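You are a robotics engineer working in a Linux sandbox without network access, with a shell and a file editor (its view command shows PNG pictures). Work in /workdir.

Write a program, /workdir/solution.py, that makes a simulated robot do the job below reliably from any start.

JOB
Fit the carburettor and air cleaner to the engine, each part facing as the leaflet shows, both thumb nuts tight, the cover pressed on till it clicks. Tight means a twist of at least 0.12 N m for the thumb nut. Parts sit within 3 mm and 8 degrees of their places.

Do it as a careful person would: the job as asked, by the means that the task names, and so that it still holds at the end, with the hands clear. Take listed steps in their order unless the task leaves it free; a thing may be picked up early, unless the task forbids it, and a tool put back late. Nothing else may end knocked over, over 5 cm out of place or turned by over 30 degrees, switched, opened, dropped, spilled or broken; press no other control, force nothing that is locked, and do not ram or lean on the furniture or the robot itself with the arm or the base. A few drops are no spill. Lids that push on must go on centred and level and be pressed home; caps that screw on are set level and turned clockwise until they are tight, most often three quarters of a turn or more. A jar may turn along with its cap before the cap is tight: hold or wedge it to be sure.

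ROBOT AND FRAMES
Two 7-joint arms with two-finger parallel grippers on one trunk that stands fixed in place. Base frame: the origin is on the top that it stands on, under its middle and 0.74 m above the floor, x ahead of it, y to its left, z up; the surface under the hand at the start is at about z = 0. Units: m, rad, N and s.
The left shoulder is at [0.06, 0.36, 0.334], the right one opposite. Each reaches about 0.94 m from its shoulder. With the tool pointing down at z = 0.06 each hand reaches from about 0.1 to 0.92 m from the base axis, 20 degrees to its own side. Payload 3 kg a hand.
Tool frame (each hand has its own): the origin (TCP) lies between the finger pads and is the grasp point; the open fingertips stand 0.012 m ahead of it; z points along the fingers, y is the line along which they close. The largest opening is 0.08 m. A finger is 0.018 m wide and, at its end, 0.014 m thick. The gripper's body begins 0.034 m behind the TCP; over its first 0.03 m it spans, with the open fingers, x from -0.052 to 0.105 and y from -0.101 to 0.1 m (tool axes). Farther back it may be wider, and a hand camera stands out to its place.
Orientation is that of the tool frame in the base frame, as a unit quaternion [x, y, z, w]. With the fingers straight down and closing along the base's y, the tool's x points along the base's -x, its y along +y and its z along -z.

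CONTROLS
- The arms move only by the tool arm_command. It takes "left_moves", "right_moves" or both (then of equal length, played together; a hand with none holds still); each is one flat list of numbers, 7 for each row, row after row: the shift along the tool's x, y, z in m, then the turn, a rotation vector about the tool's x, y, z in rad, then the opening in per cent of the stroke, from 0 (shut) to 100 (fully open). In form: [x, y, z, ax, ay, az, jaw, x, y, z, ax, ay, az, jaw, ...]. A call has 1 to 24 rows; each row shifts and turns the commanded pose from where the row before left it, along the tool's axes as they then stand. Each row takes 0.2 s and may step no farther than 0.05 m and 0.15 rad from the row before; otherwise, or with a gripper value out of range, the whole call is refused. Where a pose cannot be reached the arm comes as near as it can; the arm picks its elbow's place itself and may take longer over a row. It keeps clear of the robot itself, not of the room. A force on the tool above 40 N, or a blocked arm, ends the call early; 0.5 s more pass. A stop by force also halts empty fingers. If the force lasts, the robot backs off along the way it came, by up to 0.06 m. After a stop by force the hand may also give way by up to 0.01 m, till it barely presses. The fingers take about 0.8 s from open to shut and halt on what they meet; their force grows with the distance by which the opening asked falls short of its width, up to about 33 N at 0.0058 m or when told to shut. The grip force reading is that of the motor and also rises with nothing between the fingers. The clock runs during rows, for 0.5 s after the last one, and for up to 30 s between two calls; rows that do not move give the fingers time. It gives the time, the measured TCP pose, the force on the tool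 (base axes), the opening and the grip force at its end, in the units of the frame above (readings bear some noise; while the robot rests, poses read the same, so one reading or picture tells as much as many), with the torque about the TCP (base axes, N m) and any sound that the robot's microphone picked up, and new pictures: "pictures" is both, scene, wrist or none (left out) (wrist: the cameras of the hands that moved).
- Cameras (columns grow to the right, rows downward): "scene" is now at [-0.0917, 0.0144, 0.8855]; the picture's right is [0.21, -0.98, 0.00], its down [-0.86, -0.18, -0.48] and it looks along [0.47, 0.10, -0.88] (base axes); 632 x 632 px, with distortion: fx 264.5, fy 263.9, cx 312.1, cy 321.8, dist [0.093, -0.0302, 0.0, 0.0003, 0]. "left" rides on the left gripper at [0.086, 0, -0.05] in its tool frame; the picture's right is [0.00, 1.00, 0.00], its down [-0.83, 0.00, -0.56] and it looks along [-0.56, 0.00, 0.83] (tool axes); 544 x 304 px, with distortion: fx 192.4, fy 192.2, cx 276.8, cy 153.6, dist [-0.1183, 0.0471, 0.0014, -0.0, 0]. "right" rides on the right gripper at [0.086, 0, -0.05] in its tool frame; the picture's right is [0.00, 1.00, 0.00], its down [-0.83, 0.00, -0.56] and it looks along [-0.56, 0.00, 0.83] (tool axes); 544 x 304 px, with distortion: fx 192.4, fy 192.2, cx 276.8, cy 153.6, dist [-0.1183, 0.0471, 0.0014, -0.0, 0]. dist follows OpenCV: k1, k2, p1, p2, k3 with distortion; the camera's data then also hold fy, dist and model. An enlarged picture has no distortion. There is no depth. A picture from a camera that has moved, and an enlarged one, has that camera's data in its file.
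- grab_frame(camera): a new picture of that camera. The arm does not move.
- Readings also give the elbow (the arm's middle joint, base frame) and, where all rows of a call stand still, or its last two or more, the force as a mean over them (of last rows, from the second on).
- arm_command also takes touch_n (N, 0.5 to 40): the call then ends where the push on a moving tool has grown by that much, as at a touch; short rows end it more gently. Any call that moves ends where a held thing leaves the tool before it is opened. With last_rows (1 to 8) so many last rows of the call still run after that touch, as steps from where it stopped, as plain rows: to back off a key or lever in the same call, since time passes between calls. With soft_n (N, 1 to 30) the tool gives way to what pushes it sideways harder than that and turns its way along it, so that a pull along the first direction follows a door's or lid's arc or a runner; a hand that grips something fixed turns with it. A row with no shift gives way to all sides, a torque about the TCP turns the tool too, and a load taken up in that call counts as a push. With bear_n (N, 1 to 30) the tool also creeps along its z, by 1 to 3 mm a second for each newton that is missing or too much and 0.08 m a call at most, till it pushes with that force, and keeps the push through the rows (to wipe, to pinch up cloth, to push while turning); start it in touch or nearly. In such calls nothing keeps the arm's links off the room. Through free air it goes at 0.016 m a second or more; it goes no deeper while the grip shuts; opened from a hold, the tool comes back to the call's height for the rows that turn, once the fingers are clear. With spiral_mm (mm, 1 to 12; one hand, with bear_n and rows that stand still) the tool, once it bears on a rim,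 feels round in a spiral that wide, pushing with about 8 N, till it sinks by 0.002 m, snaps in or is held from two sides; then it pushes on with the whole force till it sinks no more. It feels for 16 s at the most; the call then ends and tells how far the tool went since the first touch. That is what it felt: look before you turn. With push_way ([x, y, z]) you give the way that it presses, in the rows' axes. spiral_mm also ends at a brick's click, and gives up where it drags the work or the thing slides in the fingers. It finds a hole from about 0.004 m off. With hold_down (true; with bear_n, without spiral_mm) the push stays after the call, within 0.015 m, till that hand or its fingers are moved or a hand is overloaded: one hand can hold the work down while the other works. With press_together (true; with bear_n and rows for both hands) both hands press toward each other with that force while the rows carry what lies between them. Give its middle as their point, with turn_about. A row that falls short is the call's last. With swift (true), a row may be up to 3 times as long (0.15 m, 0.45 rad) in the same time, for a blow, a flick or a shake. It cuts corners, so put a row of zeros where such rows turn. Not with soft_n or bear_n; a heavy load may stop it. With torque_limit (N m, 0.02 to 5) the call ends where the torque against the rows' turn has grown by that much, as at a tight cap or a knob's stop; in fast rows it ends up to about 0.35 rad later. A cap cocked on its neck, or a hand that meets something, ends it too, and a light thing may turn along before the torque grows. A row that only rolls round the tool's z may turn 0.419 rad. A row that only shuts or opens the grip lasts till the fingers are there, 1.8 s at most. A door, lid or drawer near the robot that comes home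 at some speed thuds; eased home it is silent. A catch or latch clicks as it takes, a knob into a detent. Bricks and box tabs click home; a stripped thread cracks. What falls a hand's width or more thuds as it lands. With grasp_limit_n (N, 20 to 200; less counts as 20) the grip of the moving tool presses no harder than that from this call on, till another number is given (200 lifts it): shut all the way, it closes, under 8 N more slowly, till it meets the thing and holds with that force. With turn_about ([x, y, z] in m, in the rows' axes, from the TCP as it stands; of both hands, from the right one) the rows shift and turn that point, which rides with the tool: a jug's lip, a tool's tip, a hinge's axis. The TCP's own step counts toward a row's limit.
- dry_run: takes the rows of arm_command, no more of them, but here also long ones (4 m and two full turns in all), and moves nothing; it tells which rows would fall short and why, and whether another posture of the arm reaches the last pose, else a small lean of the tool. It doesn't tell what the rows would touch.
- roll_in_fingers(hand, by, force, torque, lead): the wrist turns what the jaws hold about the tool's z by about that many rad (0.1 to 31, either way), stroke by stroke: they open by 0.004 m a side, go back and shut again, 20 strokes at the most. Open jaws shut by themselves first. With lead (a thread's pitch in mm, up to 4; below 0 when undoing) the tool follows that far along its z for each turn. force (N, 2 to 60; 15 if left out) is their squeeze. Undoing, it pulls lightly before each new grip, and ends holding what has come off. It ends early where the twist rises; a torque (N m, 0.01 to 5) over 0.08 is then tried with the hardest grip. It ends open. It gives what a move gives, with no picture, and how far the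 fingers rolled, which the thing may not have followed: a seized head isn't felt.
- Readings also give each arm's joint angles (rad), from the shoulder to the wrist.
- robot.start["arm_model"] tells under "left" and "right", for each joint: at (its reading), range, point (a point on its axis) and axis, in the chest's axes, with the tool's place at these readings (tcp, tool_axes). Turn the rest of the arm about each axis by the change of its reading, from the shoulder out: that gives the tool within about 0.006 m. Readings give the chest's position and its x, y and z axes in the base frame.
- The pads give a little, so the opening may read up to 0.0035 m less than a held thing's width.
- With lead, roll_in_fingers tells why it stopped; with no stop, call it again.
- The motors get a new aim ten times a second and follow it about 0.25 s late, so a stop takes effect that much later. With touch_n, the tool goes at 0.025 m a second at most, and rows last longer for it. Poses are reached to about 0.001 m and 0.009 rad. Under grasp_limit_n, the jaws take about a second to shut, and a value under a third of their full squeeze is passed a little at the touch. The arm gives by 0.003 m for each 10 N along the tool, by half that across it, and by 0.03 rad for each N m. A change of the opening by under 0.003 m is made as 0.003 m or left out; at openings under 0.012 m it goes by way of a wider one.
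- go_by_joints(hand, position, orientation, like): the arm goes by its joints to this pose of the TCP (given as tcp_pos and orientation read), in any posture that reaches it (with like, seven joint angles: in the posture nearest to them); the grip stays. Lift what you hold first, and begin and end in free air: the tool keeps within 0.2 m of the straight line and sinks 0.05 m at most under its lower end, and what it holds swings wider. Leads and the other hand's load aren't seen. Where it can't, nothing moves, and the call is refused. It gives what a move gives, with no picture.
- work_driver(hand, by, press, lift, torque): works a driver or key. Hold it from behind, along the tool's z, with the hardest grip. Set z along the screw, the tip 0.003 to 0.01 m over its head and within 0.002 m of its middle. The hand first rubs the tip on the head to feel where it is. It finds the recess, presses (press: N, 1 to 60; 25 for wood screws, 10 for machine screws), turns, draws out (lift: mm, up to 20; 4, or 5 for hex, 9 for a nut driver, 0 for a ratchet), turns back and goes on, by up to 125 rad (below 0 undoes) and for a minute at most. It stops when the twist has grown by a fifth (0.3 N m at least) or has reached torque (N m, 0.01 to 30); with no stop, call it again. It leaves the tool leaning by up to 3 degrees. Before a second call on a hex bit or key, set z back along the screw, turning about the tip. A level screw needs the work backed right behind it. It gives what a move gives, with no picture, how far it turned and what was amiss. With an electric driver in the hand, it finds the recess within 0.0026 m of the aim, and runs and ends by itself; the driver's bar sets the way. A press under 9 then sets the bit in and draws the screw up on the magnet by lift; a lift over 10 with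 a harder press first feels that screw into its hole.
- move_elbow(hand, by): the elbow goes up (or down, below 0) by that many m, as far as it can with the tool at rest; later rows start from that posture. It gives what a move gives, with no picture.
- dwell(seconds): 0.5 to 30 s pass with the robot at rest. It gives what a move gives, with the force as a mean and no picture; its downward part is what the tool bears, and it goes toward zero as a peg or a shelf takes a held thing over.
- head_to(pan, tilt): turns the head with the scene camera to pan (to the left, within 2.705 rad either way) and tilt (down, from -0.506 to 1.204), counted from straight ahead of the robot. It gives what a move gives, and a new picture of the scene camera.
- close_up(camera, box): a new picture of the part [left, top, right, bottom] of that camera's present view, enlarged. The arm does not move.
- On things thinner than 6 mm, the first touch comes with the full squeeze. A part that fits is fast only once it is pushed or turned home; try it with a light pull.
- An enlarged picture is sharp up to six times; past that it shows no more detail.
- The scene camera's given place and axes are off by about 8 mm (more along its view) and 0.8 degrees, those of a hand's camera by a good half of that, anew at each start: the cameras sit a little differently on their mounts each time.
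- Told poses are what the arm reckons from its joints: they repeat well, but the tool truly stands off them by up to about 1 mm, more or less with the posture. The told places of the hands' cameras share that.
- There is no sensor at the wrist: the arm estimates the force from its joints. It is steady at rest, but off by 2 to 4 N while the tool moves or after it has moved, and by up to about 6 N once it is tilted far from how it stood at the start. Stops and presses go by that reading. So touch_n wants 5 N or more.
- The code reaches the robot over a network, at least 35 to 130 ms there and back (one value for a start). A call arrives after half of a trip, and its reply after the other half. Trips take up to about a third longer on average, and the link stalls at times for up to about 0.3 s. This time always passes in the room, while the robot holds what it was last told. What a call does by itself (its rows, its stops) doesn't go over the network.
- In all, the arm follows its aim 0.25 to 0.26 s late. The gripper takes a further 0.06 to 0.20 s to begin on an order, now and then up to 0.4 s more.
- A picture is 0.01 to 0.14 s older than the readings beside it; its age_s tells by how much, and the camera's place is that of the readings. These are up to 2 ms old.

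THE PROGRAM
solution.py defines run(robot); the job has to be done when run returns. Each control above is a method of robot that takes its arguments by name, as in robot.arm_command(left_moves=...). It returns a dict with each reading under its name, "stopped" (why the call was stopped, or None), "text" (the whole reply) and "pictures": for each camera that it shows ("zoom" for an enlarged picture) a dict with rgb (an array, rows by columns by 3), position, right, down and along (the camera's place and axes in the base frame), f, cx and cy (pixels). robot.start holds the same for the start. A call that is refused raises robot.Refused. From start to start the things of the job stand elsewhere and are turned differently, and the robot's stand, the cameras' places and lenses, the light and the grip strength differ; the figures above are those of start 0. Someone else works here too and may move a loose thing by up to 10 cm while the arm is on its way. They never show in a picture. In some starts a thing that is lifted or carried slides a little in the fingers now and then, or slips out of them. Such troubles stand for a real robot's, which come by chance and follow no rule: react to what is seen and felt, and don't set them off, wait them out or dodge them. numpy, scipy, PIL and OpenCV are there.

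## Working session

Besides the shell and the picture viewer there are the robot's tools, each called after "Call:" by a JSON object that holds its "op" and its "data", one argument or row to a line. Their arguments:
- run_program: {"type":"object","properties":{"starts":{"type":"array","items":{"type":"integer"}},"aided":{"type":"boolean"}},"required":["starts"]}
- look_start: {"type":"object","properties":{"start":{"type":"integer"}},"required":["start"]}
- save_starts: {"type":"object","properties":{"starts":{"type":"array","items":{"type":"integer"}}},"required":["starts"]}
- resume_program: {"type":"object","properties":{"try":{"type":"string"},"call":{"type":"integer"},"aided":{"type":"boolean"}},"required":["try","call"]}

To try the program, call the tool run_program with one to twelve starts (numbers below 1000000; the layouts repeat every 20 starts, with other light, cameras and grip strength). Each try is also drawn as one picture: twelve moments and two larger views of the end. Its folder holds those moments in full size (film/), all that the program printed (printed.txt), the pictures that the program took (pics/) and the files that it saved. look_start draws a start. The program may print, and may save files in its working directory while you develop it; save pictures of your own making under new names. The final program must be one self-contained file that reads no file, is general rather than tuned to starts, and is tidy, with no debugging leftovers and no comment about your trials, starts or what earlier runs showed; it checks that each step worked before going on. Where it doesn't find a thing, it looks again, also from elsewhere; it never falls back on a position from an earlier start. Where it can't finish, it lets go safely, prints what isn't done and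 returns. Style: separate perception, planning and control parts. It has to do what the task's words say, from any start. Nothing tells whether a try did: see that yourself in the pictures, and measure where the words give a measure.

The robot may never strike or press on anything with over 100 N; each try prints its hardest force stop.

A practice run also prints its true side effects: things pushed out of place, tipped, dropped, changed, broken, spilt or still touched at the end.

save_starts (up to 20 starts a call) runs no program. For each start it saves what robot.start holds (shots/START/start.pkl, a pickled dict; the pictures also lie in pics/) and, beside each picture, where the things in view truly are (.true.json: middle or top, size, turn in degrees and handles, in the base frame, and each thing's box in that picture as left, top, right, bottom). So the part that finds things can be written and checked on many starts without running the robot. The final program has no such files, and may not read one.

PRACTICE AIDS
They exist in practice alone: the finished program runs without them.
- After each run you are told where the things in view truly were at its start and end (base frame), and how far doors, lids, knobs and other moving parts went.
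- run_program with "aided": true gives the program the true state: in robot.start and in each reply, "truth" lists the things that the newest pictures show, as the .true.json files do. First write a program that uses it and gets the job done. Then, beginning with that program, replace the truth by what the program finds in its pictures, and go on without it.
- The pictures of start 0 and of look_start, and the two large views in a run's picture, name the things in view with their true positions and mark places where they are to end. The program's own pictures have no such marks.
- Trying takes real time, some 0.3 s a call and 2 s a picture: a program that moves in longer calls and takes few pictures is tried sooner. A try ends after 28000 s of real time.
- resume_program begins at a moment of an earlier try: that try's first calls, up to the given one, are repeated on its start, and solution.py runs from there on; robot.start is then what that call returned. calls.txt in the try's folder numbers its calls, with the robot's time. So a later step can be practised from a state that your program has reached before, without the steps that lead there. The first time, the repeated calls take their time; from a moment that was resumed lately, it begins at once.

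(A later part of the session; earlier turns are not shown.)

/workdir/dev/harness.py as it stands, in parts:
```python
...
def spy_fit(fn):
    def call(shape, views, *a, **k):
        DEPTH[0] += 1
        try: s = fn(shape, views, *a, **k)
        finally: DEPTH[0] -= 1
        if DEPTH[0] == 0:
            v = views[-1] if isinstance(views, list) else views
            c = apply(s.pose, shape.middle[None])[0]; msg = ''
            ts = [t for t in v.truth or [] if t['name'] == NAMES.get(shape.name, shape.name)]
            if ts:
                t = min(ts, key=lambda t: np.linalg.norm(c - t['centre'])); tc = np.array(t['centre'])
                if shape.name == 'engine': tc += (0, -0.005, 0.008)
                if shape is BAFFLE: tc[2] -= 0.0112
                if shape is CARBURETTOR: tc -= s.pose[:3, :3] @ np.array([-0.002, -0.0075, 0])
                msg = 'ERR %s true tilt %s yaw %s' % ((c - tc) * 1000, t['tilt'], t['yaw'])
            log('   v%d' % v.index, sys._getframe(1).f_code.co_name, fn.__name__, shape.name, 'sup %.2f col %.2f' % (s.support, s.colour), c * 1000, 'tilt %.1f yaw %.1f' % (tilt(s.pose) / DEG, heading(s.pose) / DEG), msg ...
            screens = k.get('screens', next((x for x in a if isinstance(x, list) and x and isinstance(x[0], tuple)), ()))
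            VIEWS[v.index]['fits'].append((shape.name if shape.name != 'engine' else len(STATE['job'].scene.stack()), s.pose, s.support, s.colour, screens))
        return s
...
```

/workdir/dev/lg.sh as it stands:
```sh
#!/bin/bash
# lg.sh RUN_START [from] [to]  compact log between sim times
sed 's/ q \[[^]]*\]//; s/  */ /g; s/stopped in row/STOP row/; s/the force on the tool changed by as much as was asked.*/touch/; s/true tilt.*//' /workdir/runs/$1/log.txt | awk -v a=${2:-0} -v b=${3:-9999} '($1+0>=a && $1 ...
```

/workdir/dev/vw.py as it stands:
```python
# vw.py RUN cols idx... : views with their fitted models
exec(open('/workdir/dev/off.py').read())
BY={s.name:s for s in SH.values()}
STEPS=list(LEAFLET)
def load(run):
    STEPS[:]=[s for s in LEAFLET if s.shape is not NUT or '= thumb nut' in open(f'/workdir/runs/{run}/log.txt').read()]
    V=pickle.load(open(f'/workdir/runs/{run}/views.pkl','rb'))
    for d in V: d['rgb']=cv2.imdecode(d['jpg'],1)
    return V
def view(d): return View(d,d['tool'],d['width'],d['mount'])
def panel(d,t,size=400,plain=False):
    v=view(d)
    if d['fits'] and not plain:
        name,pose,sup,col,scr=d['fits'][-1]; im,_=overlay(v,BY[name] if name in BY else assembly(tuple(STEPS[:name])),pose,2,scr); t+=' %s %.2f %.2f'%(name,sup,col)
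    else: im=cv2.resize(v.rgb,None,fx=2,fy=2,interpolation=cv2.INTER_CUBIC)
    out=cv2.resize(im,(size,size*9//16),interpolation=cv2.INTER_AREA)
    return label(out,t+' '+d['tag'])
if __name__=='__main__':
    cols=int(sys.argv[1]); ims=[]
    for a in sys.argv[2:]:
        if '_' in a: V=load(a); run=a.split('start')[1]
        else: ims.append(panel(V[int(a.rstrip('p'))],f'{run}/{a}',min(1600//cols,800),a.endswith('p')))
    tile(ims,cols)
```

```bash
cd /workdir
for s in 50 53 55; do echo "== $s"; W=330 dev/lg.sh 017_start$s | grep -B4 -A3 "arm met something"; done; echo == 55; W=200 dev/lg.sh 017_start55 | grep -B5 -A9 "no longer"
```

```text
== 50
 224.7 #190 l arm 1 p [438.9 402. 67. ] F [-0.4 1.2 0.8] w 73.9 g 0 
 226.3 #191 l arm 5 {'touch_n': 7.0} p [439.7 402.2 46.9] F [0.7 0.3 0.5] w 73.9 g 0 
 228.0 #192 l arm 2 {'grasp_limit_n': 200} p [439.4 402.3 46.8] F [0.5 0. 0.2] w 58.0 g 28 
 229.6 #193 l arm 4 p [438.6 402.2 126.3] F [-0.2 0.6 0. ] w 0.0 g 22 STOP row 4 (left hand): the held thing left the tool; the commanded pose is now the measured one
 229.6 PRINT carburettor: the arm met something
 230.6 #194 l arm 2 p [438.8 402.2 126.4] F [0.2 0.5 0.6] w 0.0 g 22 
 231.7 #195 l arm 2 p [438.8 402.2 126.3] F [0.1 0.3 0.5] w 8.1 g 0 
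 232.5 #196 l arm 1 p [438.8 402.2 126.3] F [0.1 0.5 0.5] w 8.1 g 0 
== 53
 134.1 #109 l arm 1 p [310.7 414.7 45.2] F [ 0.2 -0.6 0.4] w 80.2 g 0 
 135.8 #110 l arm 5 {'touch_n': 7.0} p [303.7 415. 26.6] F [ 0.1 -0.6 0.7] w 80.2 g 0 
 137.6 #111 l arm 2 {'grasp_limit_n': 20.0} p [303.7 415. 26.6] F [-0.1 -0.5 0.8] w 67.6 g 18 
 139.1 #112 l arm 5 p [334.7 412.9 102. ] F [-0.1 -0.1 1.1] w 61.9 g 0 STOP row 5 (left hand): the held thing left the tool; the commanded pose is now the measured one
 139.1 PRINT baffle plate: the arm met something
 140.1 #113 l arm 2 p [334.7 412.9 101.9] F [ 0.3 -0.3 1.4] w 36.9 g 0 
 141.3 #114 l arm 2 p [334.6 412.9 101.6] F [ 0.8 -0.1 1.4] w 44.5 g 0 
 144.2 #115 l arm 11 p [383.3 422.9 300.5] F [-0.8 0. 0.2] w 44.5 g 0 
== 55
 247.2 #210 r arm 1 p [ 498.1 -328.4 63.2] F [-0.7 2.7 -0.8] w 21.8 g 0 
 248.7 #211 r arm 4 {'touch_n': 7.0} p [ 497.9 -328.4 43.3] F [ 0.7 1.1 -1. ] w 21.8 g 0 
 250.4 #212 r arm 2 {'grasp_limit_n': 20.0} p [ 497.9 -328.4 43.2] F [ 0.8 1.2 -0.9] w 10.2 g 21 
 251.7 #213 r arm 4 p [ 498.2 -328. 120.9] F [-0.1 2.4 -2.1] w 0.5 g 0 STOP row 4 (right hand): the held thing left the tool; the commanded pose is now the measured one
 251.7 PRINT filter element: the arm met something
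 252.7 #214 r arm 2 p [ 498.3 -328.1 120.8] F [-0.3 2.3 -2. ] w 0.5 g 0 
 253.8 #215 r arm 2 p [ 498.3 -328.1 120.8] F [-0.2 2.4 -2. ] w 9.1 g 0 
 254.6 #216 r arm 1 p [ 498.4 -328.9 121.2] F [ 0.1 3.4 -1.9] w 9.1 g 0 
== 55
 327.1 #271 r go_ 0 p [ 378.5 -445.2 299.8] F [-1.7 1.6 0.2] w 14.5 g 0 
 328.9 #273 r arm 6 p [ 257.4 -412.6 127.2] F [0.4 2.3 3.6] w 51.5 g 0 
 328.9 v84 pick track filter cover sup 1.00 col 1.00 [ 238.7 -366.4 32.1] tilt 6.0 yaw 2.7 ERR [ 0.7 -0.4 -1.9] 
 330.1 #275 r arm 3 p [ 245.4 -384.9 81.7] F [0.6 0.7 2.5] w 51.5 g 0 
 330.1 v85 pick track filter cover sup 0.28 col 0.31 [ 260.8 -381.3 33.9] tilt 7.3 yaw 4.0 ERR [31.8 79.7 5.9] 
 330.1 PRINT filter cover: it is no longer where it was
 331.6 #277 r arm 3 p [ 257.4 -412.7 127.6] F [ 0.9 1.5 -1.2] w 51.5 g 0 
 333.3 #278 r arm 6 p [ 378.6 -446.1 300.9] F [1.2 1.3 2.2] w 51.5 g 0 
 337.5 #279 r go_ 0 p [ 365. -189.7 419.8] F [ 0.7 3.1 -2.2] w 51.5 g 0 
 337.5 v87 seek identify filter cover sup 0.70 col 0.87 [ 229.3 -456.6 34.9] tilt 6.2 yaw -4.7 ERR [0.3 6.4 6.9] 
 337.5 PLAN filter cover right angle 0 relpitch 32 tilt 37 cost 1.75 [-0.6 -0.2 0. 2.4 0.1 1.6 -0. ]
 340.3 #282 r go_ 0 p [ 338.3 -537. 299.7] F [ 2.4 3.2 -0.1] w 51.5 g 0 
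 341.9 #284 r arm 5 p [ 269. -493. 128.] F [ 2.9 0. -0.2] w 51.5 g 0 
 341.9 v88 pick track filter cover sup 0.99 col 0.96 [ 229.3 -462.7 26.1] tilt 0.3 yaw -4.8 ERR [ 0.3 0.3 -1.9] 
 343.4 #286 r arm 4 p [ 242.7 -471.9 76.3] F [1.5 0.1 1.5] w 51.5 g 0 
```

```bash
cd /workdir && echo == 40; sed 's/  */ /g; s/true tilt/T/' runs/017_start40/log.txt | awk '/===== insulator/{f=1} /===== baffle/{f=0} f' | cut -c1-210 | grep -v "r arm 1 \|l arm 1 " | head -48; echo == 48;  sed 's/  */ /g; s/true tilt/T/' runs/017_start48/log.txt | awk '/===== insulator/{f=1} f' | cut -c1-230 | head -24
```

```text
== 40
 80.4 ===== insulator block cpu 4.9 real 152
 84.7 #74 r go_ 0 p [ 299.4 -660.3 380. ] F [ 0.5 0.6 -1.5] w 45.8 g 0 q [-0.9 -0.5 0. 2.5 0. 1.2 -0. ] 
 86.2 #75 l go_ 0 p [257.5 432.9 260.4] F [-0.4 1.1 2.6] w 80.0 g 0 q [-0.5 -0.8 0.1 2.9 0.1 1.4 -0.1] 
 86.2 v37 inspect track insulator block sup 0.93 col 1.00 [220.5 420.8 15.7] tilt 29.6 yaw 113.1 ERR [ 0.5 -0.2 -0.3] T 30 yaw 113.0
 86.2 PRINT insulator block: there is no way to take hold of it
 86.2 PLAN insulator block left angle 90 relpitch 52 tilt 27 cost 4.56 [ 1.5 0.6 -2.2 2.4 0.5 1.6 -0.6]
 91.3 #77 l go_ 0 p [357. 503.3 299.7] F [1.6 0.5 1.5] w 80.0 g 0 q [ 1.5 0.7 -2.1 2.4 0.5 1.6 -0.7] 
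 93.2 #79 l arm 6 p [246.1 449.8 97.9] F [0.2 0.8 1.8] w 80.0 g 0 q [ 1.5 0.5 -1.8 3. 0.8 1. -0.8] 
 93.2 v38 pick track insulator block sup 0.91 col 1.00 [220.7 420.6 14.9] tilt 31.0 yaw 113.2 ERR [ 0.7 -0.4 -1.1] T 30 yaw 113.0
 94.5 #81 l arm 3 p [228.7 430.5 48.5] F [0. 1.7 1.4] w 80.0 g 0 q [ 1.2 0.3 -1.4 3. 0.9 0.7 -0.8] 
 94.5 v39 pick track insulator block sup 0.94 col 1.00 [220.6 420.8 15. ] tilt 22.1 yaw 113.9 ERR [ 0.6 -0.2 -1. ] T 30 yaw 113.0
 95.6 #83 l arm 2 p [230.9 430.6 42. ] F [0. 0.4 1.8] w 80.0 g 0 q [ 1. 0.4 -1.2 2.9 0.8 0.9 -0.7] 
 96.9 #84 l arm 4 {'touch_n': 7.0} p [222.8 423.4 25.7] F [1.5 1.5 2.8] w 80.0 g 0 q [ 0.9 0.5 -1. 2.9 0.9 0.9 -0.8] 
 98.6 #85 l arm 2 {'grasp_limit_n': 200} p [222.6 423. 25.4] F [1.4 1.6 2.7] w 61.1 g 40 q [ 0.9 0.5 -1. 2.9 0.9 0.9 -0.8] 
 100.2 #86 l arm 5 p [246.6 449.4 98.4] F [-0.3 0.6 0.1] w 60.5 g 37 q [ 1.5 0.5 -1.8 3. 0.8 1. -0.8] 
 101.9 #87 l arm 6 p [356.4 503.4 299.8] F [0.3 0.4 0.8] w 60.5 g 37 q [ 1.5 0.7 -2.1 2.4 0.5 1.6 -0.6] 
 101.9 #88 go_by_joints REFUSED it found no way there; nothing moved
 106.4 #89 l go_ 0 p [ 403.2 -150.1 246.8] F [ 1.1 -0.8 1.3] w 60.5 g 37 q [0.7 0.7 0.1 1.3 0.6 1.8 0.7] 
 109.2 #90 l arm 11 p [ 343.9 -150.3 51.8] F [0.1 0.4 2.1] w 60.5 g 37 q [0.8 0.9 0.1 1.5 0.6 1.4 0.6] 
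 111.2 #91 l arm 6 {'touch_n': 7.0} p [ 344.1 -150.2 29. ] F [ 0.2 -0.5 -0.1] w 60.4 g 37 q [0.8 0.9 0.1 1.5 0.6 1.4 0.6] stopped in row 6 (left hand): the force on the tool changed by as much as was asked; the
 112.4 #92 l arm 2 p [ 343.8 -149.8 28.7] F [ 0.9 -1.1 0.2] w 70.4 g 0 q [0.8 0.9 0.1 1.5 0.6 1.4 0.6] 
 114.0 #93 l arm 4 p [ 343.7 -149.4 107.2] F [ 1.3 -0.1 1.3] w 70.4 g 0 q [0.8 0.8 0.1 1.6 0.6 1.5 0.6] 
 115.4 #94 l arm 4 p [ 402.9 -150. 246.6] F [-0.9 0.4 0. ] w 70.4 g 0 q [0.7 0.7 0.1 1.3 0.5 1.8 0.7] 
 115.4 PRINT insulator block: it needs a fresh grip
 115.4 PLAN insulator block right angle 0 relpitch 0 tilt 0 cost 1.08 [ 0.6 -0.6 0. 2.7 0. 1. -0.9]
 119.2 #95 l go_ 0 p [299.6 659.8 380. ] F [-1.4 -0.7 2.6] w 70.4 g 0 q [-0.9 -0.5 0. 2.5 0. 1.2 -0. ] 
 122.5 #96 r go_ 0 p [ 337.4 -149.4 300.2] F [ 0.1 1.7 -1.6] w 45.8 g 0 q [ 0.6 -0.6 0. 2.7 0. 1. -0.9] 
 124.1 #98 r arm 5 p [ 337.8 -148.8 106.9] F [-0.4 -0.6 -1.7] w 53.8 g 0 q [ 0.6 -0.1 0. 2.9 -0. 0.3 -0.9] 
 124.1 v40 pick track insulator block sup 0.95 col 0.98 [ 336.1 -147.5 19.1] tilt 0.0 yaw 87.6 ERR [0.1 1.5 1.1] T 0 yaw 88.0
 125.3 #100 r arm 3 p [ 335.8 -147.7 53. ] F [-0.6 0.2 -1.1] w 53.8 g 0 q [ 0.6 0.2 0. 2.9 -0. 0.1 -0.9] 
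 125.3 v41 pick track insulator block sup 0.92 col 0.61 [ 335.8 -146.6 19.4] tilt 0.0 yaw 87.4 ERR [-0.2 2.4 1.4] T 0 yaw 88.0
 125.3 v41 pick refine insulator block sup 0.85 col 0.61 [ 335.9 -148.1 20.5] tilt 1.8 yaw 87.6 ERR [-0.1 0.9 2.5] T 0 yaw 88.0
 125.3 v41 pick settle insulator block sup 0.85 col 0.61 [ 335.9 -148.1 20.5] tilt 1.8 yaw 87.6 ERR [-0.1 0.9 2.5] T 0 yaw 88.0
 127.8 #103 r arm 5 {'touch_n': 7.0} p [ 335.8 -147.4 29.7] F [ 0.7 -0.4 -1.5] w 53.8 g 0 q [ 0.7 0.3 -0. 2.8 -0.1 0.1 -0.8] 
 128.9 #104 r arm 2 {'grasp_limit_n': 200} p [ 335.8 -147.5 29.7] F [ 0.5 0. -1.4] w 36.6 g 40 q [ 0.7 0.3 -0. 2.8 -0.1 0.1 -0.8] 
 130.3 #105 r arm 4 p [ 337.2 -149.3 107.2] F [ 0. 0. -1.7] w 36.6 g 40 q [ 0.6 -0.1 0. 2.9 0. 0.3 -0.9] 
 131.8 #106 r arm 5 p [ 337. -149.6 299.8] F [-0.7 0.6 -0.5] w 36.6 g 40 q [ 0.7 -0.6 -0. 2.7 -0. 1. -0.9] 
 134.2 #107 r go_ 0 p [374.5 164.6 246.3] F [-0.6 -1.1 -2.5] w 36.6 g 40 q [ 1. 0.3 0. 1.9 -0. 0.9 -0.5] 
 134.2 v42 sight_load match insulator block sup 0.97 col 0.58 [374.6 165.5 236.2] tilt 1.2 yaw 89.6 ERR [-0.4 2.5 1.2] T 2 yaw 90.0
 134.2 v43 sight_engine match engine sup 0.85 col 0.86 [374.3 150.6 98.7] tilt 0.0 yaw -90.4 ERR [-0.7 0.6 0.7] T 0 yaw -90.0
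 135.8 #110 r arm 4 p [373.9 149.7 197.7] F [-0.8 -0.6 0. ] w 36.6 g 40 q [ 1. 0.3 0. 2. -0. 0.8 -0.5] 
 135.8 v44 sight_load match insulator block sup 0.96 col 0.51 [373.9 150.7 187.4] tilt 0.2 yaw 89.8 ERR [-0.1 2.7 1.4] T 1 yaw 90.0
 135.8 v44 sight_load refine insulator block sup 0.96 col 0.51 [373.9 150.5 187.5] tilt 0.1 yaw 89.8 ERR [-0.1 2.5 1.5] T 1 yaw 90.0
 138.4 #113 r arm 6 {'touch_n': 11.0} p [374.6 150.5 180.1] F [-0.7 3.5 0.1] w 36.6 g 40 q [ 1. 0.4 0. 2. -0. 0.8 -0.5] 
 142.0 #114 r arm 13 {'touch_n': 11.0} p [375. 150.2 119.3] F [-1.3 -7.4 2.1] w 36.6 g 40 q [ 1. 0.5 0. 2. -0. 0.7 -0.5] stopped in row 13 (right hand): the force on the tool changed by as much as was asked; th
 143.6 #115 r arm 2 p [375.1 150.1 119. ] F [ 1.3 -0.6 -0.4] w 46.6 g 0 q [ 1. 0.5 0. 2. -0. 0.7 -0.5] 
 145.4 #116 r arm 6 p [374.8 149.8 223.3] F [ 0.3 1. -0.8] w 46.6 g 0 q [ 1. 0.3 0.1 2. -0. 0.9 -0.5] 
 146.1 v45 <genexpr> refine insulator block sup 0.90 col 0.87 [374.6 149.6 108. ] tilt 2.3 yaw -90.0 ERR [-0.4 0.6 0. ] T 0 yaw 90.0
== 48
 76.0 ===== insulator block cpu 5.3 real 133
 76.0 PLAN insulator block left angle -27 relpitch 42 tilt 28 cost 3.30 [ 1.6 0.7 -2.1 2.4 0.5 1.7 -0.6]
 80.7 #75 l go_ 0 p [377.2 450. 300.2] F [-1.9 1.2 -0.6] w 46.6 g 0 q [ 1.6 0.8 -2.1 2.4 0.5 1.7 -0.6] 
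 80.7 #76 DRY left hand would fall short: row 9 (row 9: the arm would meet the robot's body; short by 0.019 m and 0.0 rad; no clear posture reaches the last pose from here; it does with the tool turned by [-0.209, 0.122, 0.07] rad
 80.7 PLAN insulator block left angle 0 relpitch 42 tilt 34 cost 3.53 [ 1.4 0.6 -2.1 2.4 0.6 1.7 -0.3]
 81.9 #77 l go_ 0 p [362. 493.8 300.7] F [-3.3 0.8 -1. ] w 46.6 g 0 q [ 1.4 0.7 -2.1 2.4 0.6 1.8 -0.4] 
 81.9 #78 DRY left hand would fall short: row 9 (row 9: the arm would meet the robot's body; short by 0.024 m and 0.0 rad; no clear posture reaches the last pose from here; it does with the tool turned by [-0.262, 0.035, 0.052] ra
 81.9 PLAN insulator block left angle 0 relpitch 52 tilt 43 cost 3.59 [-0.3 -0.2 -0.3 2.4 0.2 1.7 0.1]
 85.7 #79 l go_ 0 p [359.5 497.7 299.7] F [-2.8 0.1 0.5] w 46.6 g 0 q [-0.3 -0.2 -0.3 2.4 0.2 1.7 0.1] 
 87.7 #81 l arm 7 p [240.2 443.7 83. ] F [-2.7 2.2 0.1] w 54.6 g 0 q [-0.3 0. -0.4 2.9 0.3 1. -0.2] 
 87.7 v39 pick track insulator block sup 0.87 col 1.00 [206.5 385.8 14.1] tilt 19.1 yaw 51.0 ERR [7.5 8.8 2.1] T 12 yaw 58.0
 87.7 PRINT insulator block: it lies otherwise than it seemed
 91.0 #83 l arm 13 p [359.8 497.1 299.7] F [-3.4 0.9 -0.7] w 54.6 g 0 q [-0.3 -0.2 -0.3 2.4 0.2 1.7 0.1] 
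 91.0 PLAN insulator block left angle -27 relpitch 52 tilt 37 cost 3.74 [ 0.5 -0.3 -0.9 2.4 -0. 1.6 0.1]
 93.3 #84 l go_ 0 p [376.7 453.4 300.1] F [-2.2 2.7 -0.7] w 54.6 g 0 q [ 0.5 -0.3 -0.8 2.4 -0. 1.6 0.1] 
 95.3 #86 l arm 7 p [248. 415.6 87.1] F [-1. 1.5 0.1] w 54.6 g 0 q [ 0.5 -0.1 -0.9 2.9 0.1 0.9 -0.1] 
 95.3 v40 pick track insulator block sup 0.27 col 0.00 [204.4 365.9 23. ] tilt 12.6 yaw 62.0 ERR [42.4 35.9 15. ] T 0 yaw 78.0
 95.3 PRINT insulator block: it is no longer where it was
 98.8 #88 l arm 13 p [376.9 452.3 300.2] F [-3.1 1.9 0. ] w 54.6 g 0 q [ 0.5 -0.3 -0.8 2.4 -0. 1.6 0.1] 
 101.9 #89 l go_ 0 p [300.5 659.7 379.8] F [-1.4 1.6 0.5] w 54.6 g 0 q [-0.9 -0.5 0. 2.5 0. 1.2 -0. ] 
 104.7 #90 r go_ 0 p [ 364.5 -192.8 419.9] F [ 0.9 -1.7 0.6] w 80.1 g 0 q [ 0.3 -0.5 0.1 2.3 0.2 1.7 0.4] 
 104.7 v42 seek identify insulator block sup 0.47 col 0.01 [ 505.9 -343.8 26.8] tilt 16.7 yaw 47.4 ERR [ 343.9 -673.8 18.8] T 0 yaw 78.0
 107.9 #93 r go_ 0 p [ 299.6 -660.1 380.2] F [ 1.1 -0.2 0.3] w 80.1 g 0 q [-0.9 -0.5 0. 2.5 0. 1.2 -0. ] 
 110.3 #94 l go_ 0 p [364.6 286.9 419.6] F [-0.4 1.3 1.2] w 54.6 g 0 q [ 0. -0.5 0.1 2.3 0.1 1.7 0.1] 
```

```bash
cd /workdir; ls; ls runs | tail -30; wc -l src/*.py; cat src/a_geometry.py src/b_catalogue.py
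```

```text
dev
mont.py
pics
runs
shots
solution.py
src
src_v1
start0
011_start19
012_start19
013_start19
014_start19
015_start20
015_start21
015_start22
015_start23
015_start24
015_start25
015_start26
015_start27
015_start28
015_start29
015_start30
015_start31
016_start19
016_start6
017_start40
017_start41
017_start42
017_start44
017_start48
017_start49
017_start50
017_start53
017_start54
017_start55
017_start58
017_start59
  161 src/a_geometry.py
  255 src/b_catalogue.py
  305 src/c_perception.py
  303 src/d_planning.py
  138 src/e_control.py
  418 src/f_job.py
 1580 total
"""Fit a carburettor and an air cleaner to a small engine.

The sections are: geometry, the catalogue of the kit, perception, planning,
control, and the job that ties them together. Poses are 4 x 4 matrices in
metres; the catalogue's dimensions are written in millimetres.
"""
from dataclasses import dataclass, field, replace
from functools import lru_cache

import cv2
import numpy as np
from numpy.lib.stride_tricks import sliding_window_view
from scipy.optimize import least_squares
from scipy.spatial.transform import Rotation

MM = 1e-3
DEG = np.pi / 180


# =============================================================================
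# Geometry
# =============================================================================

def frame(position=(0, 0, 0), rotation=None):
    pose = np.eye(4)
    pose[:3, 3] = position
    if rotation is not None:
        pose[:3, :3] = rotation
    return pose


def shift(x=0.0, y=0.0, z=0.0):
    return frame((x, y, z))


def turn(x=0.0, y=0.0, z=0.0):
    """The turn by the rotation vector (x, y, z)."""
    return frame(rotation=cv2.Rodrigues(np.array([x, y, z], float))[0])


def inverse(pose):
    return np.linalg.inv(pose)


def apply(pose, points):
    """Points (..., n, 3) carried by one pose or by a stack of poses."""
    return points @ np.swapaxes(pose[..., :3, :3], -1, -2) + pose[..., None, :3, 3]


def nudged(pose, step):
    """The pose shifted by step[:3] and turned about its own origin by step[3:]."""
    return frame(pose[:3, 3] + step[:3], turn(*step[3:])[:3, :3] @ pose[:3, :3])


def step_between(start, end):
    """The step that nudges one pose into another."""
    twist = Rotation.from_matrix(end[:3, :3] @ start[:3, :3].T).as_rotvec()
    return np.r_[end[:3, 3] - start[:3, 3], twist]


def between(start, end, share):
    return nudged(start, share * step_between(start, end))


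def is_near(first, second, distance, angle):
    step = step_between(first, second)
    return np.linalg.norm(step[:3]) < distance and np.linalg.norm(step[3:]) < angle


def tilt(pose):
    return np.arccos(np.clip(pose[..., 2, 2], -1, 1))


def heading(pose):
    return np.arctan2(pose[1, 0], pose[0, 0])


def levelled(pose, height):
    return shift(pose[0, 3], pose[1, 3], height) @ turn(z=heading(pose))


def pointing_down(yaw=0.0, pitch=0.0):
    """A tool with its fingers down and its camera toward -x, then pitched and yawed."""
    return turn(z=yaw) @ turn(y=np.pi + pitch)


def prism(low, high, radius, half=(0, 0), at=(0, 0), taper=0.0, wall=1e3):
    """An upright solid: a rectangle grown by a radius, which may taper along x or be hollow."""
    return [*(np.array([low, high, radius, *half, *at, wall]) * MM), taper]


def block(xs, ys, zs, radius=1.0):
    half = (np.ptp(xs) / 2 - radius, np.ptp(ys) / 2 - radius)
    return prism(*zs, radius, half, (np.mean(xs), np.mean(ys)))


def clearance(solids, points):
    """Signed distance of each point from the nearest of the solids."""
    nearest = np.full(points.shape[:-1], np.inf)
    for low, high, radius, half_x, half_y, at_x, at_y, wall, taper in solids:
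        x, y = np.abs(points[..., 0] - at_x), np.abs(points[..., 1] - at_y)
        core = np.clip(x - y * taper / np.sqrt(1 - taper ** 2), 0, half_x)
        across = np.hypot(x - core, np.maximum(y - half_y, 0)) - radius + taper * core
        across = np.maximum(across, -across - wall)
        along = np.maximum(low - points[..., 2], points[..., 2] - high)
        outside = np.hypot(np.maximum(across, 0), np.maximum(along, 0))
        nearest = np.minimum(nearest, outside + np.minimum(np.maximum(across, along), 0))
    return nearest


def runs_into(solids, starts, ways, margin, rounds):
    """Whether rays come within the margin of the solids, found by stepping as far as there is room."""
    met, run = np.zeros(len(starts), bool), np.full(len(starts), 1 * MM)
    for _ in range(rounds):
        room = clearance(solids, starts + ways * run[:, None]) - margin
        met |= room < 0
        run += np.maximum(room, 1 * MM)
    return met


def box_surface(xs, ys, zs, spacing):
    """Points all over the faces of a box."""
    ticks = [np.linspace(*ends, int(np.ceil(np.ptp(ends) / spacing)) + 1) for ends in (xs, ys, zs)]
    grid = np.stack(np.meshgrid(*ticks, indexing='ij'), -1)
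    on_face = np.ones(grid.shape[:3], bool)
    on_face[1:-1, 1:-1, 1:-1] = False
    return grid[on_face] * MM


def curve(corners, spacing=2.0, closed=True):
    """Evenly spaced points along a polygon, as rows of position, tangent and sheet thickness."""
    corners = np.array(corners, float)
    if closed:
        corners = np.vstack([corners, corners[:1]])
    run = np.r_[0, np.cumsum(np.linalg.norm(np.diff(corners, axis=0), axis=1))]
    count = max(int(run[-1] / spacing), 16 if closed else 4)
    marks = (np.arange(count) + 0.5) * run[-1] / count
    behind, here, ahead = (np.column_stack([np.interp(marks + lead, run, c) for c in corners.T])
                           for lead in (-0.2, 0, 0.2))
    tangent = ahead - behind
    return np.c_[here * MM, tangent / np.linalg.norm(tangent, axis=1, keepdims=True), np.zeros(count)]


def outline(z, discs, spacing=2.0):
    """The curve round a set of discs (x, y, radius) at one height."""
    angle = np.linspace(0, 2 * np.pi, 120, endpoint=False)
    normal = np.c_[np.cos(angle), np.sin(angle)]
    discs = np.array(discs, float)
    outermost = discs[np.argmax(normal @ discs[:, :2].T + discs[:, 2], axis=1)]
    return curve(np.c_[outermost[:, :2] + outermost[:, 2:] * normal, np.full(120, z)], spacing)


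def circle(z, radius, x=0.0, spacing=2.0):
    return outline(z, [(x, 0, radius)], spacing)


def sheet(rim, holes, thickness):
    """The top edges of a thin sheet, each running with the material on its left."""
    edges = np.vstack([rim, np.vstack(holes) * [1, 1, 1, -1, -1, -1, 1]])
    edges[:, 6] = thickness * MM
    return edges


# =============================================================================
# Catalogue: the kit, the leaflet's steps, the bench and the hand
# =============================================================================

STUD_X = 22.0               # the studs stand this far either side of the bore
STUD_HEIGHT = 71.5          # above the flange
FLANGE_Z = 0.098            # height of the engine's flange, m
BOARD_Z = 0.010             # height of the kit board's top, m
THREAD_PITCH = 1.0 * MM


@dataclass(frozen=True)
class Grip:
    """Where the pads meet a part, in the part's frame."""
    point: tuple            # midway between the pads, mm
    angle: float            # of the closing line from the part's y axis, degrees
    width: float            # mm
    bite: float = 5.0       # how far the fingertips go past the point, mm
    margin: float = 8.0     # gap on each side while the fingers come down, mm
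    bottoms: bool = False   # whether the fingertips go on down till they touch
    cost: float = 0.0

    @property
    def opening(self):
        return min((self.width + 2 * self.margin) * MM, STROKE)

    @property
    def release(self):
        return (self.width + 2 * min(self.margin, 4)) * MM


@dataclass(eq=False)
class Shape:
    """A part in its own frame: origin under its middle, z up, x along the studs."""
    name: str
    colours: list           # colours of the palette, each with points whose image shows it
    height: float
    edges: list             # crisp curves
    solids: list
    shafts: list = field(default_factory=list)      # upright cylinders: x, radius, low, high
    fold: int = 0           # symmetry about z; 0 for a round part
    grips: list = field(default_factory=list)
    pitches: tuple = (0, 12, -12, 22, 32, 42)       # of the hand about the closing line, degrees
    rests: tuple = ()       # the other ways up in which it can lie
    two_sided: bool = False
    squeeze: float = 20.0   # limit of the grip force, N

    def __post_init__(self):
        self.edges = np.vstack(self.edges)
        self.height *= MM
        self.middle = np.array([0, 0, self.height / 2])
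        self.radius = np.hypot(*self.edges[:, :2].T).max()
        self.hull = np.vstack([self.edges[::3, :3], self.edges[::3, :3] * [1, 1, 0]])


def twins(shape, count=8, flipped=False):
    """The motions that leave the shape as it is; flipped includes turning it over."""
    count = shape.fold or count
    turns = [turn(z=2 * np.pi * k / count) for k in range(count)]
    if flipped and shape.two_sided:
        turns += [shift(z=shape.height) @ UPSIDE_DOWN @ twin for twin in turns]
    return turns


def nearest_twin(shape, pose, wanted):
    """Of the poses that look the same, the one that is turned most like the wanted one."""
    return max((pose @ twin for twin in twins(shape, 180, flipped=True)),
               key=lambda twin: np.sum(twin[:3, :3] * wanted[:3, :3]))


def lozenge(z, inset=0.0):
    return outline(z, [(0, 0, 19 - inset), (STUD_X, 0, 9 - inset), (-STUD_X, 0, 9 - inset)])


def lozenge_solid(low, high):
    return prism(low, high, 19, (STUD_X, 0), taper=10 / STUD_X)


def plate(z, xs, ys, radius):
    return outline(z, [(x - np.sign(x) * radius, y - np.sign(y) * radius, radius)
                       for x in xs for y in ys])


def holes(z, bore, stud):
    return [circle(z, bore), circle(z, stud, STUD_X), circle(z, stud, -STUD_X)]


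def ring_of_points(z, radius, x=0.0, y=0.0):
    return circle(z, radius, spacing=1e3)[:, :3] + np.array([x, y, 0]) * MM


ON_SIDE, UPSIDE_DOWN = turn(x=np.pi / 2), turn(x=np.pi)
STUDS = (STUD_X, -STUD_X)

# The engine's frame lies on its flange: x toward the spark plug, y away from the crankshaft.
ENGINE = Shape(
    'engine', [('steel', ring_of_points(0, 14))], 0, fold=2,
    edges=[lozenge(0, 0.15), circle(-0.6, 8.8), *(circle(STUD_HEIGHT, 1.7, x) for x in STUDS)],
    shafts=[(x, 3, 3, STUD_HEIGHT - 1.5) for x in STUDS],
    solids=[lozenge_solid(-10, 0), *(prism(0, STUD_HEIGHT - 1.3, 3, at=(x, 0)) for x in STUDS)])
ENGINE_BODY = [
    *(prism(0, STUD_HEIGHT, 3, at=(x, 0)) for x in STUDS), lozenge_solid(-10, 0),
    block((-40, 60), (-35, 35), (-88, -10)),        # cylinder
    block((-108, -35), (-42, 42), (-88, -6)),       # crankcase
    block((-80, -60), (-65, 0), (-55, -31)),        # crankshaft
    block((60, 103), (-10, 10), (-55, -30)),        # spark plug
    block((-95, 90), (-65, 65), (-88, -78))]        # stand
BARE_STAND = np.vstack([ring_of_points(-78, 3, 76, y) for y in (-28, 28)])
BENCH = [
    block((-900, 900), (-400, 500), (-200, -98)),   # table
    block((-410, 410), (-150, 150), (-200, -88))]   # kit board
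LEAFLET_STAND = [block((-300, 300), (170 + 36 * k, 400), (-200, -48 + 54 * k)) for k in range(5)]

GASKET = Shape(
    'gasket', [('mint', ring_of_points(1.5, 14))], 1.5, fold=2, two_sided=True,
    edges=[sheet(lozenge(1.5, 0.05), holes(1.5, 9, 3.55), 0.9)],
    solids=[lozenge_solid(0, 1.5)],
    grips=[Grip((0, 0, 0.75), 0, 38), Grip((0, 0, 1.5), 0, 38, bite=0, bottoms=True, cost=2)],
    pitches=(0, 12, 22))

INSULATOR = Shape(
    'insulator block', [('brown', ring_of_points(8, 14))], 16, fold=2, two_sided=True, squeeze=200,
    edges=[lozenge(15.7), lozenge(0.3), *holes(16, 9.6, 4.1), *holes(0, 9.6, 4.1)],
    solids=[lozenge_solid(0, 16)],
    grips=[Grip((0, 0, 10), 0, 38), Grip((0, 0, 10), 27, 38, cost=0.1),
           Grip((0, 0, 10), -27, 38, cost=0.1), Grip((0, 0, 10), 90, 62, cost=0.3)],
    pitches=(0, 12, -12, 22, 32, 42, 52))

BAFFLE = Shape(
    'baffle plate', [('steel', ring_of_points(1.5, 15))], 1.5, fold=1,
    edges=[sheet(plate(1.5, (-33.9, 33.9), (-29.6, 26.8), 5), holes(1.5, 9, 3.5), 0.8),
           curve([(-28.8, 27, 2), (-28.8, 27, 24.3), (28.8, 27, 24.3), (28.8, 27, 2)], closed=False)],
    solids=[block((-34, 34), (-29.5, 27), (0, 1.5), 5), block((-28.5, 28.5), (26.5, 29), (0, 23.5))],
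    grips=[Grip((0, 0, 0.75), 90, 68), Grip((0, 0, 1.5), 90, 68, bite=0, bottoms=True, cost=2)],
    pitches=(0, 12, -12, 22, -22, 32, -32))

CARBURETTOR = Shape(
    'carburettor', [('steel', ring_of_points(34, 13)), ('red', ring_of_points(21, 2, y=-28))], 34,
    fold=1, squeeze=200,
    edges=[plate(34, (-28.9, 28.9), (-15.9, 15.9), 5.4), *holes(34, 9.6, 4.2)],
    solids=[block((-29, 29), (-16, 16), (0, 34), 5.4), block((-19, 19), (-21, 19.5), (4, 30)),
            prism(9, 25, 8, at=(0, -26)), block((-38, 34), (-10, 10), (4, 22))],
    grips=[Grip((0, 0, 29), 90, 58)])

BASE = Shape(
    'filter base', [('black', ring_of_points(4, 45))], 14, fold=2, squeeze=200,
    edges=[sheet(circle(3.3, 61, spacing=5), holes(3.3, 8.9, 3.45), 2.2),
           circle(7, 33, spacing=4), circle(7, 34.8, spacing=4),
           circle(12.7, 54.5, spacing=5), circle(12.7, 56.4, spacing=5)],
    solids=[prism(0, 3.5, 60.8), prism(0, 7.2, 35, wall=2), prism(0, 12.9, 56.8, wall=2.4)],
    grips=[Grip((0, 0, 7), angle, 70, bite=1.8, margin=2.8, bottoms=True) for angle in (90, 45, 0, -45)],
    pitches=(0,))

NUT = Shape(
    'thumb nut', [('brass', ring_of_points(8.5, 5.5))], 17, rests=(ON_SIDE,), two_sided=True,
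    squeeze=200,
    edges=[circle(16.7, 7.9, spacing=1.3), circle(17, 4.1), circle(0.3, 7.9, spacing=1.3), circle(0, 4.1)],
    shafts=[(0, 8, 1, 16)], solids=[prism(0, 17, 7.9)],
    grips=[Grip((0, 0, 12), 0, 16, margin=6)], pitches=(0, 12, -12, 22, 32, 42, -50, -60))

ELEMENT = Shape(
    'filter element', [('orange', ring_of_points(32, 41))], 32, two_sided=True,
    edges=[circle(z, radius, spacing=4) for z in (0, 32) for radius in (36, 46)],
    solids=[prism(0, 32, 46, wall=10)],
    grips=[Grip((0, 41, 26), 0, 10, margin=6)], pitches=(0, 12, -12, 22, 32))

SLEEVE = Shape(
    'pre-filter sleeve', [('yellow', ring_of_points(28, 50))], 30, two_sided=True,
    edges=[circle(z, radius, spacing=4) for z in (0.5, 29.5) for radius in (47, 53.5)],
    solids=[prism(0, 30, 53.5, wall=6.5)],
    grips=[Grip((0, 50.2, 26), 0, 6.5, bite=4, margin=6)], pitches=(0, 12, -12, 22, 32))

COVER = Shape(
    'filter cover', [('purple', ring_of_points(38, 35))], 56, squeeze=200,
    edges=[circle(0, 61, spacing=4), circle(36.5, 61, spacing=4), circle(56, 16.3), circle(42, 17.5)],
    shafts=[(0, 61, 2, 34), (0, 17.5, 43, 55)],
    solids=[prism(0, 36.5, 61), prism(0, 41, 40), prism(0, 54.5, 17.5)],
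    grips=[Grip((0, 0, 50), 0, 35)], pitches=(0, 12, 22, 32))


@dataclass(frozen=True)
class Step:
    """A step of the leaflet. Levels are those of a part's underside above the flange."""
    shape: Shape
    level: float            # when it is seated
    guided: float           # from here down it can no longer miss its place
    x: float = 0.0

    @property
    def seat(self):
        return shift(self.x * MM, 0, self.level * MM)


LEAFLET = [
    Step(GASKET, 0, 62),
    Step(INSULATOR, 1.5, 58),
    Step(BAFFLE, 17.5, 62),
    Step(GASKET, 19, 62),
    Step(CARBURETTOR, 20.5, 55),
    Step(BASE, 54.5, 63),
    Step(NUT, 58.5, 67.5, x=STUD_X),
    Step(NUT, 58.5, 67.5, x=-STUD_X),
    Step(ELEMENT, 58.5, 60.5),
    Step(SLEEVE, 58.5, 80),
    Step(COVER, 56.5, 66),
]


@lru_cache(maxsize=None)
def assembly(steps):
    """The engine's flange and studs with the parts of these steps on them, as one shape."""
    edges, solids, shafts, colours = [ENGINE.edges], list(ENGINE.solids), list(ENGINE.shafts), ENGINE.colours
    for step in steps:
        x, _, z = offset = step.seat[:3, 3]
        edges.append(step.shape.edges + np.r_[offset, np.zeros(4)])
        solids += [np.add(solid, [z, z, 0, 0, 0, x, 0, 0, 0]) for solid in step.shape.solids]
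        shafts += [np.add(shaft, [step.x, 0, step.level, step.level]) for shaft in step.shape.shafts]
        colours = [(colour, points + offset) for colour, points in step.shape.colours]
    return Shape('engine', colours, 0, edges, solids, shafts, fold=2)


# Typical colours of everything on the bench, as red, green and blue.
PALETTE = {
    'wood': (153, 136, 98), 'mat': (77, 101, 80), 'blue': (50, 64, 82), 'mint': (91, 155, 108),
    'brown': (89, 47, 32), 'steel': (180, 184, 173), 'black': (45, 44, 41), 'brass': (184, 142, 39),
    'orange': (207, 83, 45), 'yellow': (208, 190, 48), 'purple': (104, 66, 86), 'red': (205, 50, 42),
}

# The hand, in its tool frame.
CAMERA_MOUNT = frame((0.0862, 0, -0.0505), (turn(y=-34.16 * DEG) @ turn(z=np.pi / 2))[:3, :3])
FINGERTIP = 0.012
STROKE = 0.08
HAND_BOXES = [                                      # x, y, z and the spacing of points on them
    ((-17, 17), (-48, 48), (-59, -34), 4),          # between the fingers
    ((-19, 19), (48, 102), (-59, -34), 13), ((-19, 19), (-102, -48), (-59, -34), 13),
    ((-22, 22), (-102, 102), (-110, -59), 11),
    ((-52, -30), (-35, 35), (-85, -43), 12),        # connector
    ((22, 75), (-15, 15), (-83, -60), 15),          # camera bracket
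    ((75, 108), (-15, 15), (-83, -47), 12),         # camera
    ((-50, 50), (-50, 90), (-230, -110), 25)]       # wrist


def finger_boxes(opening):
    inner = opening / MM / 2
    steps = ((14, (-6, 12)), (20, (-16, -6)), (26, (-34, -16)))
    return [((-9, 9), (side * inner, side * (inner + thick)), zs)
            for side in (1, -1) for thick, zs in steps]


@lru_cache(maxsize=None)
def hand_points(opening):
    return np.vstack([*(box_surface(*box, 4.5) for box in finger_boxes(opening)),
                      *(box_surface(*box) for box in HAND_BOXES)])
```

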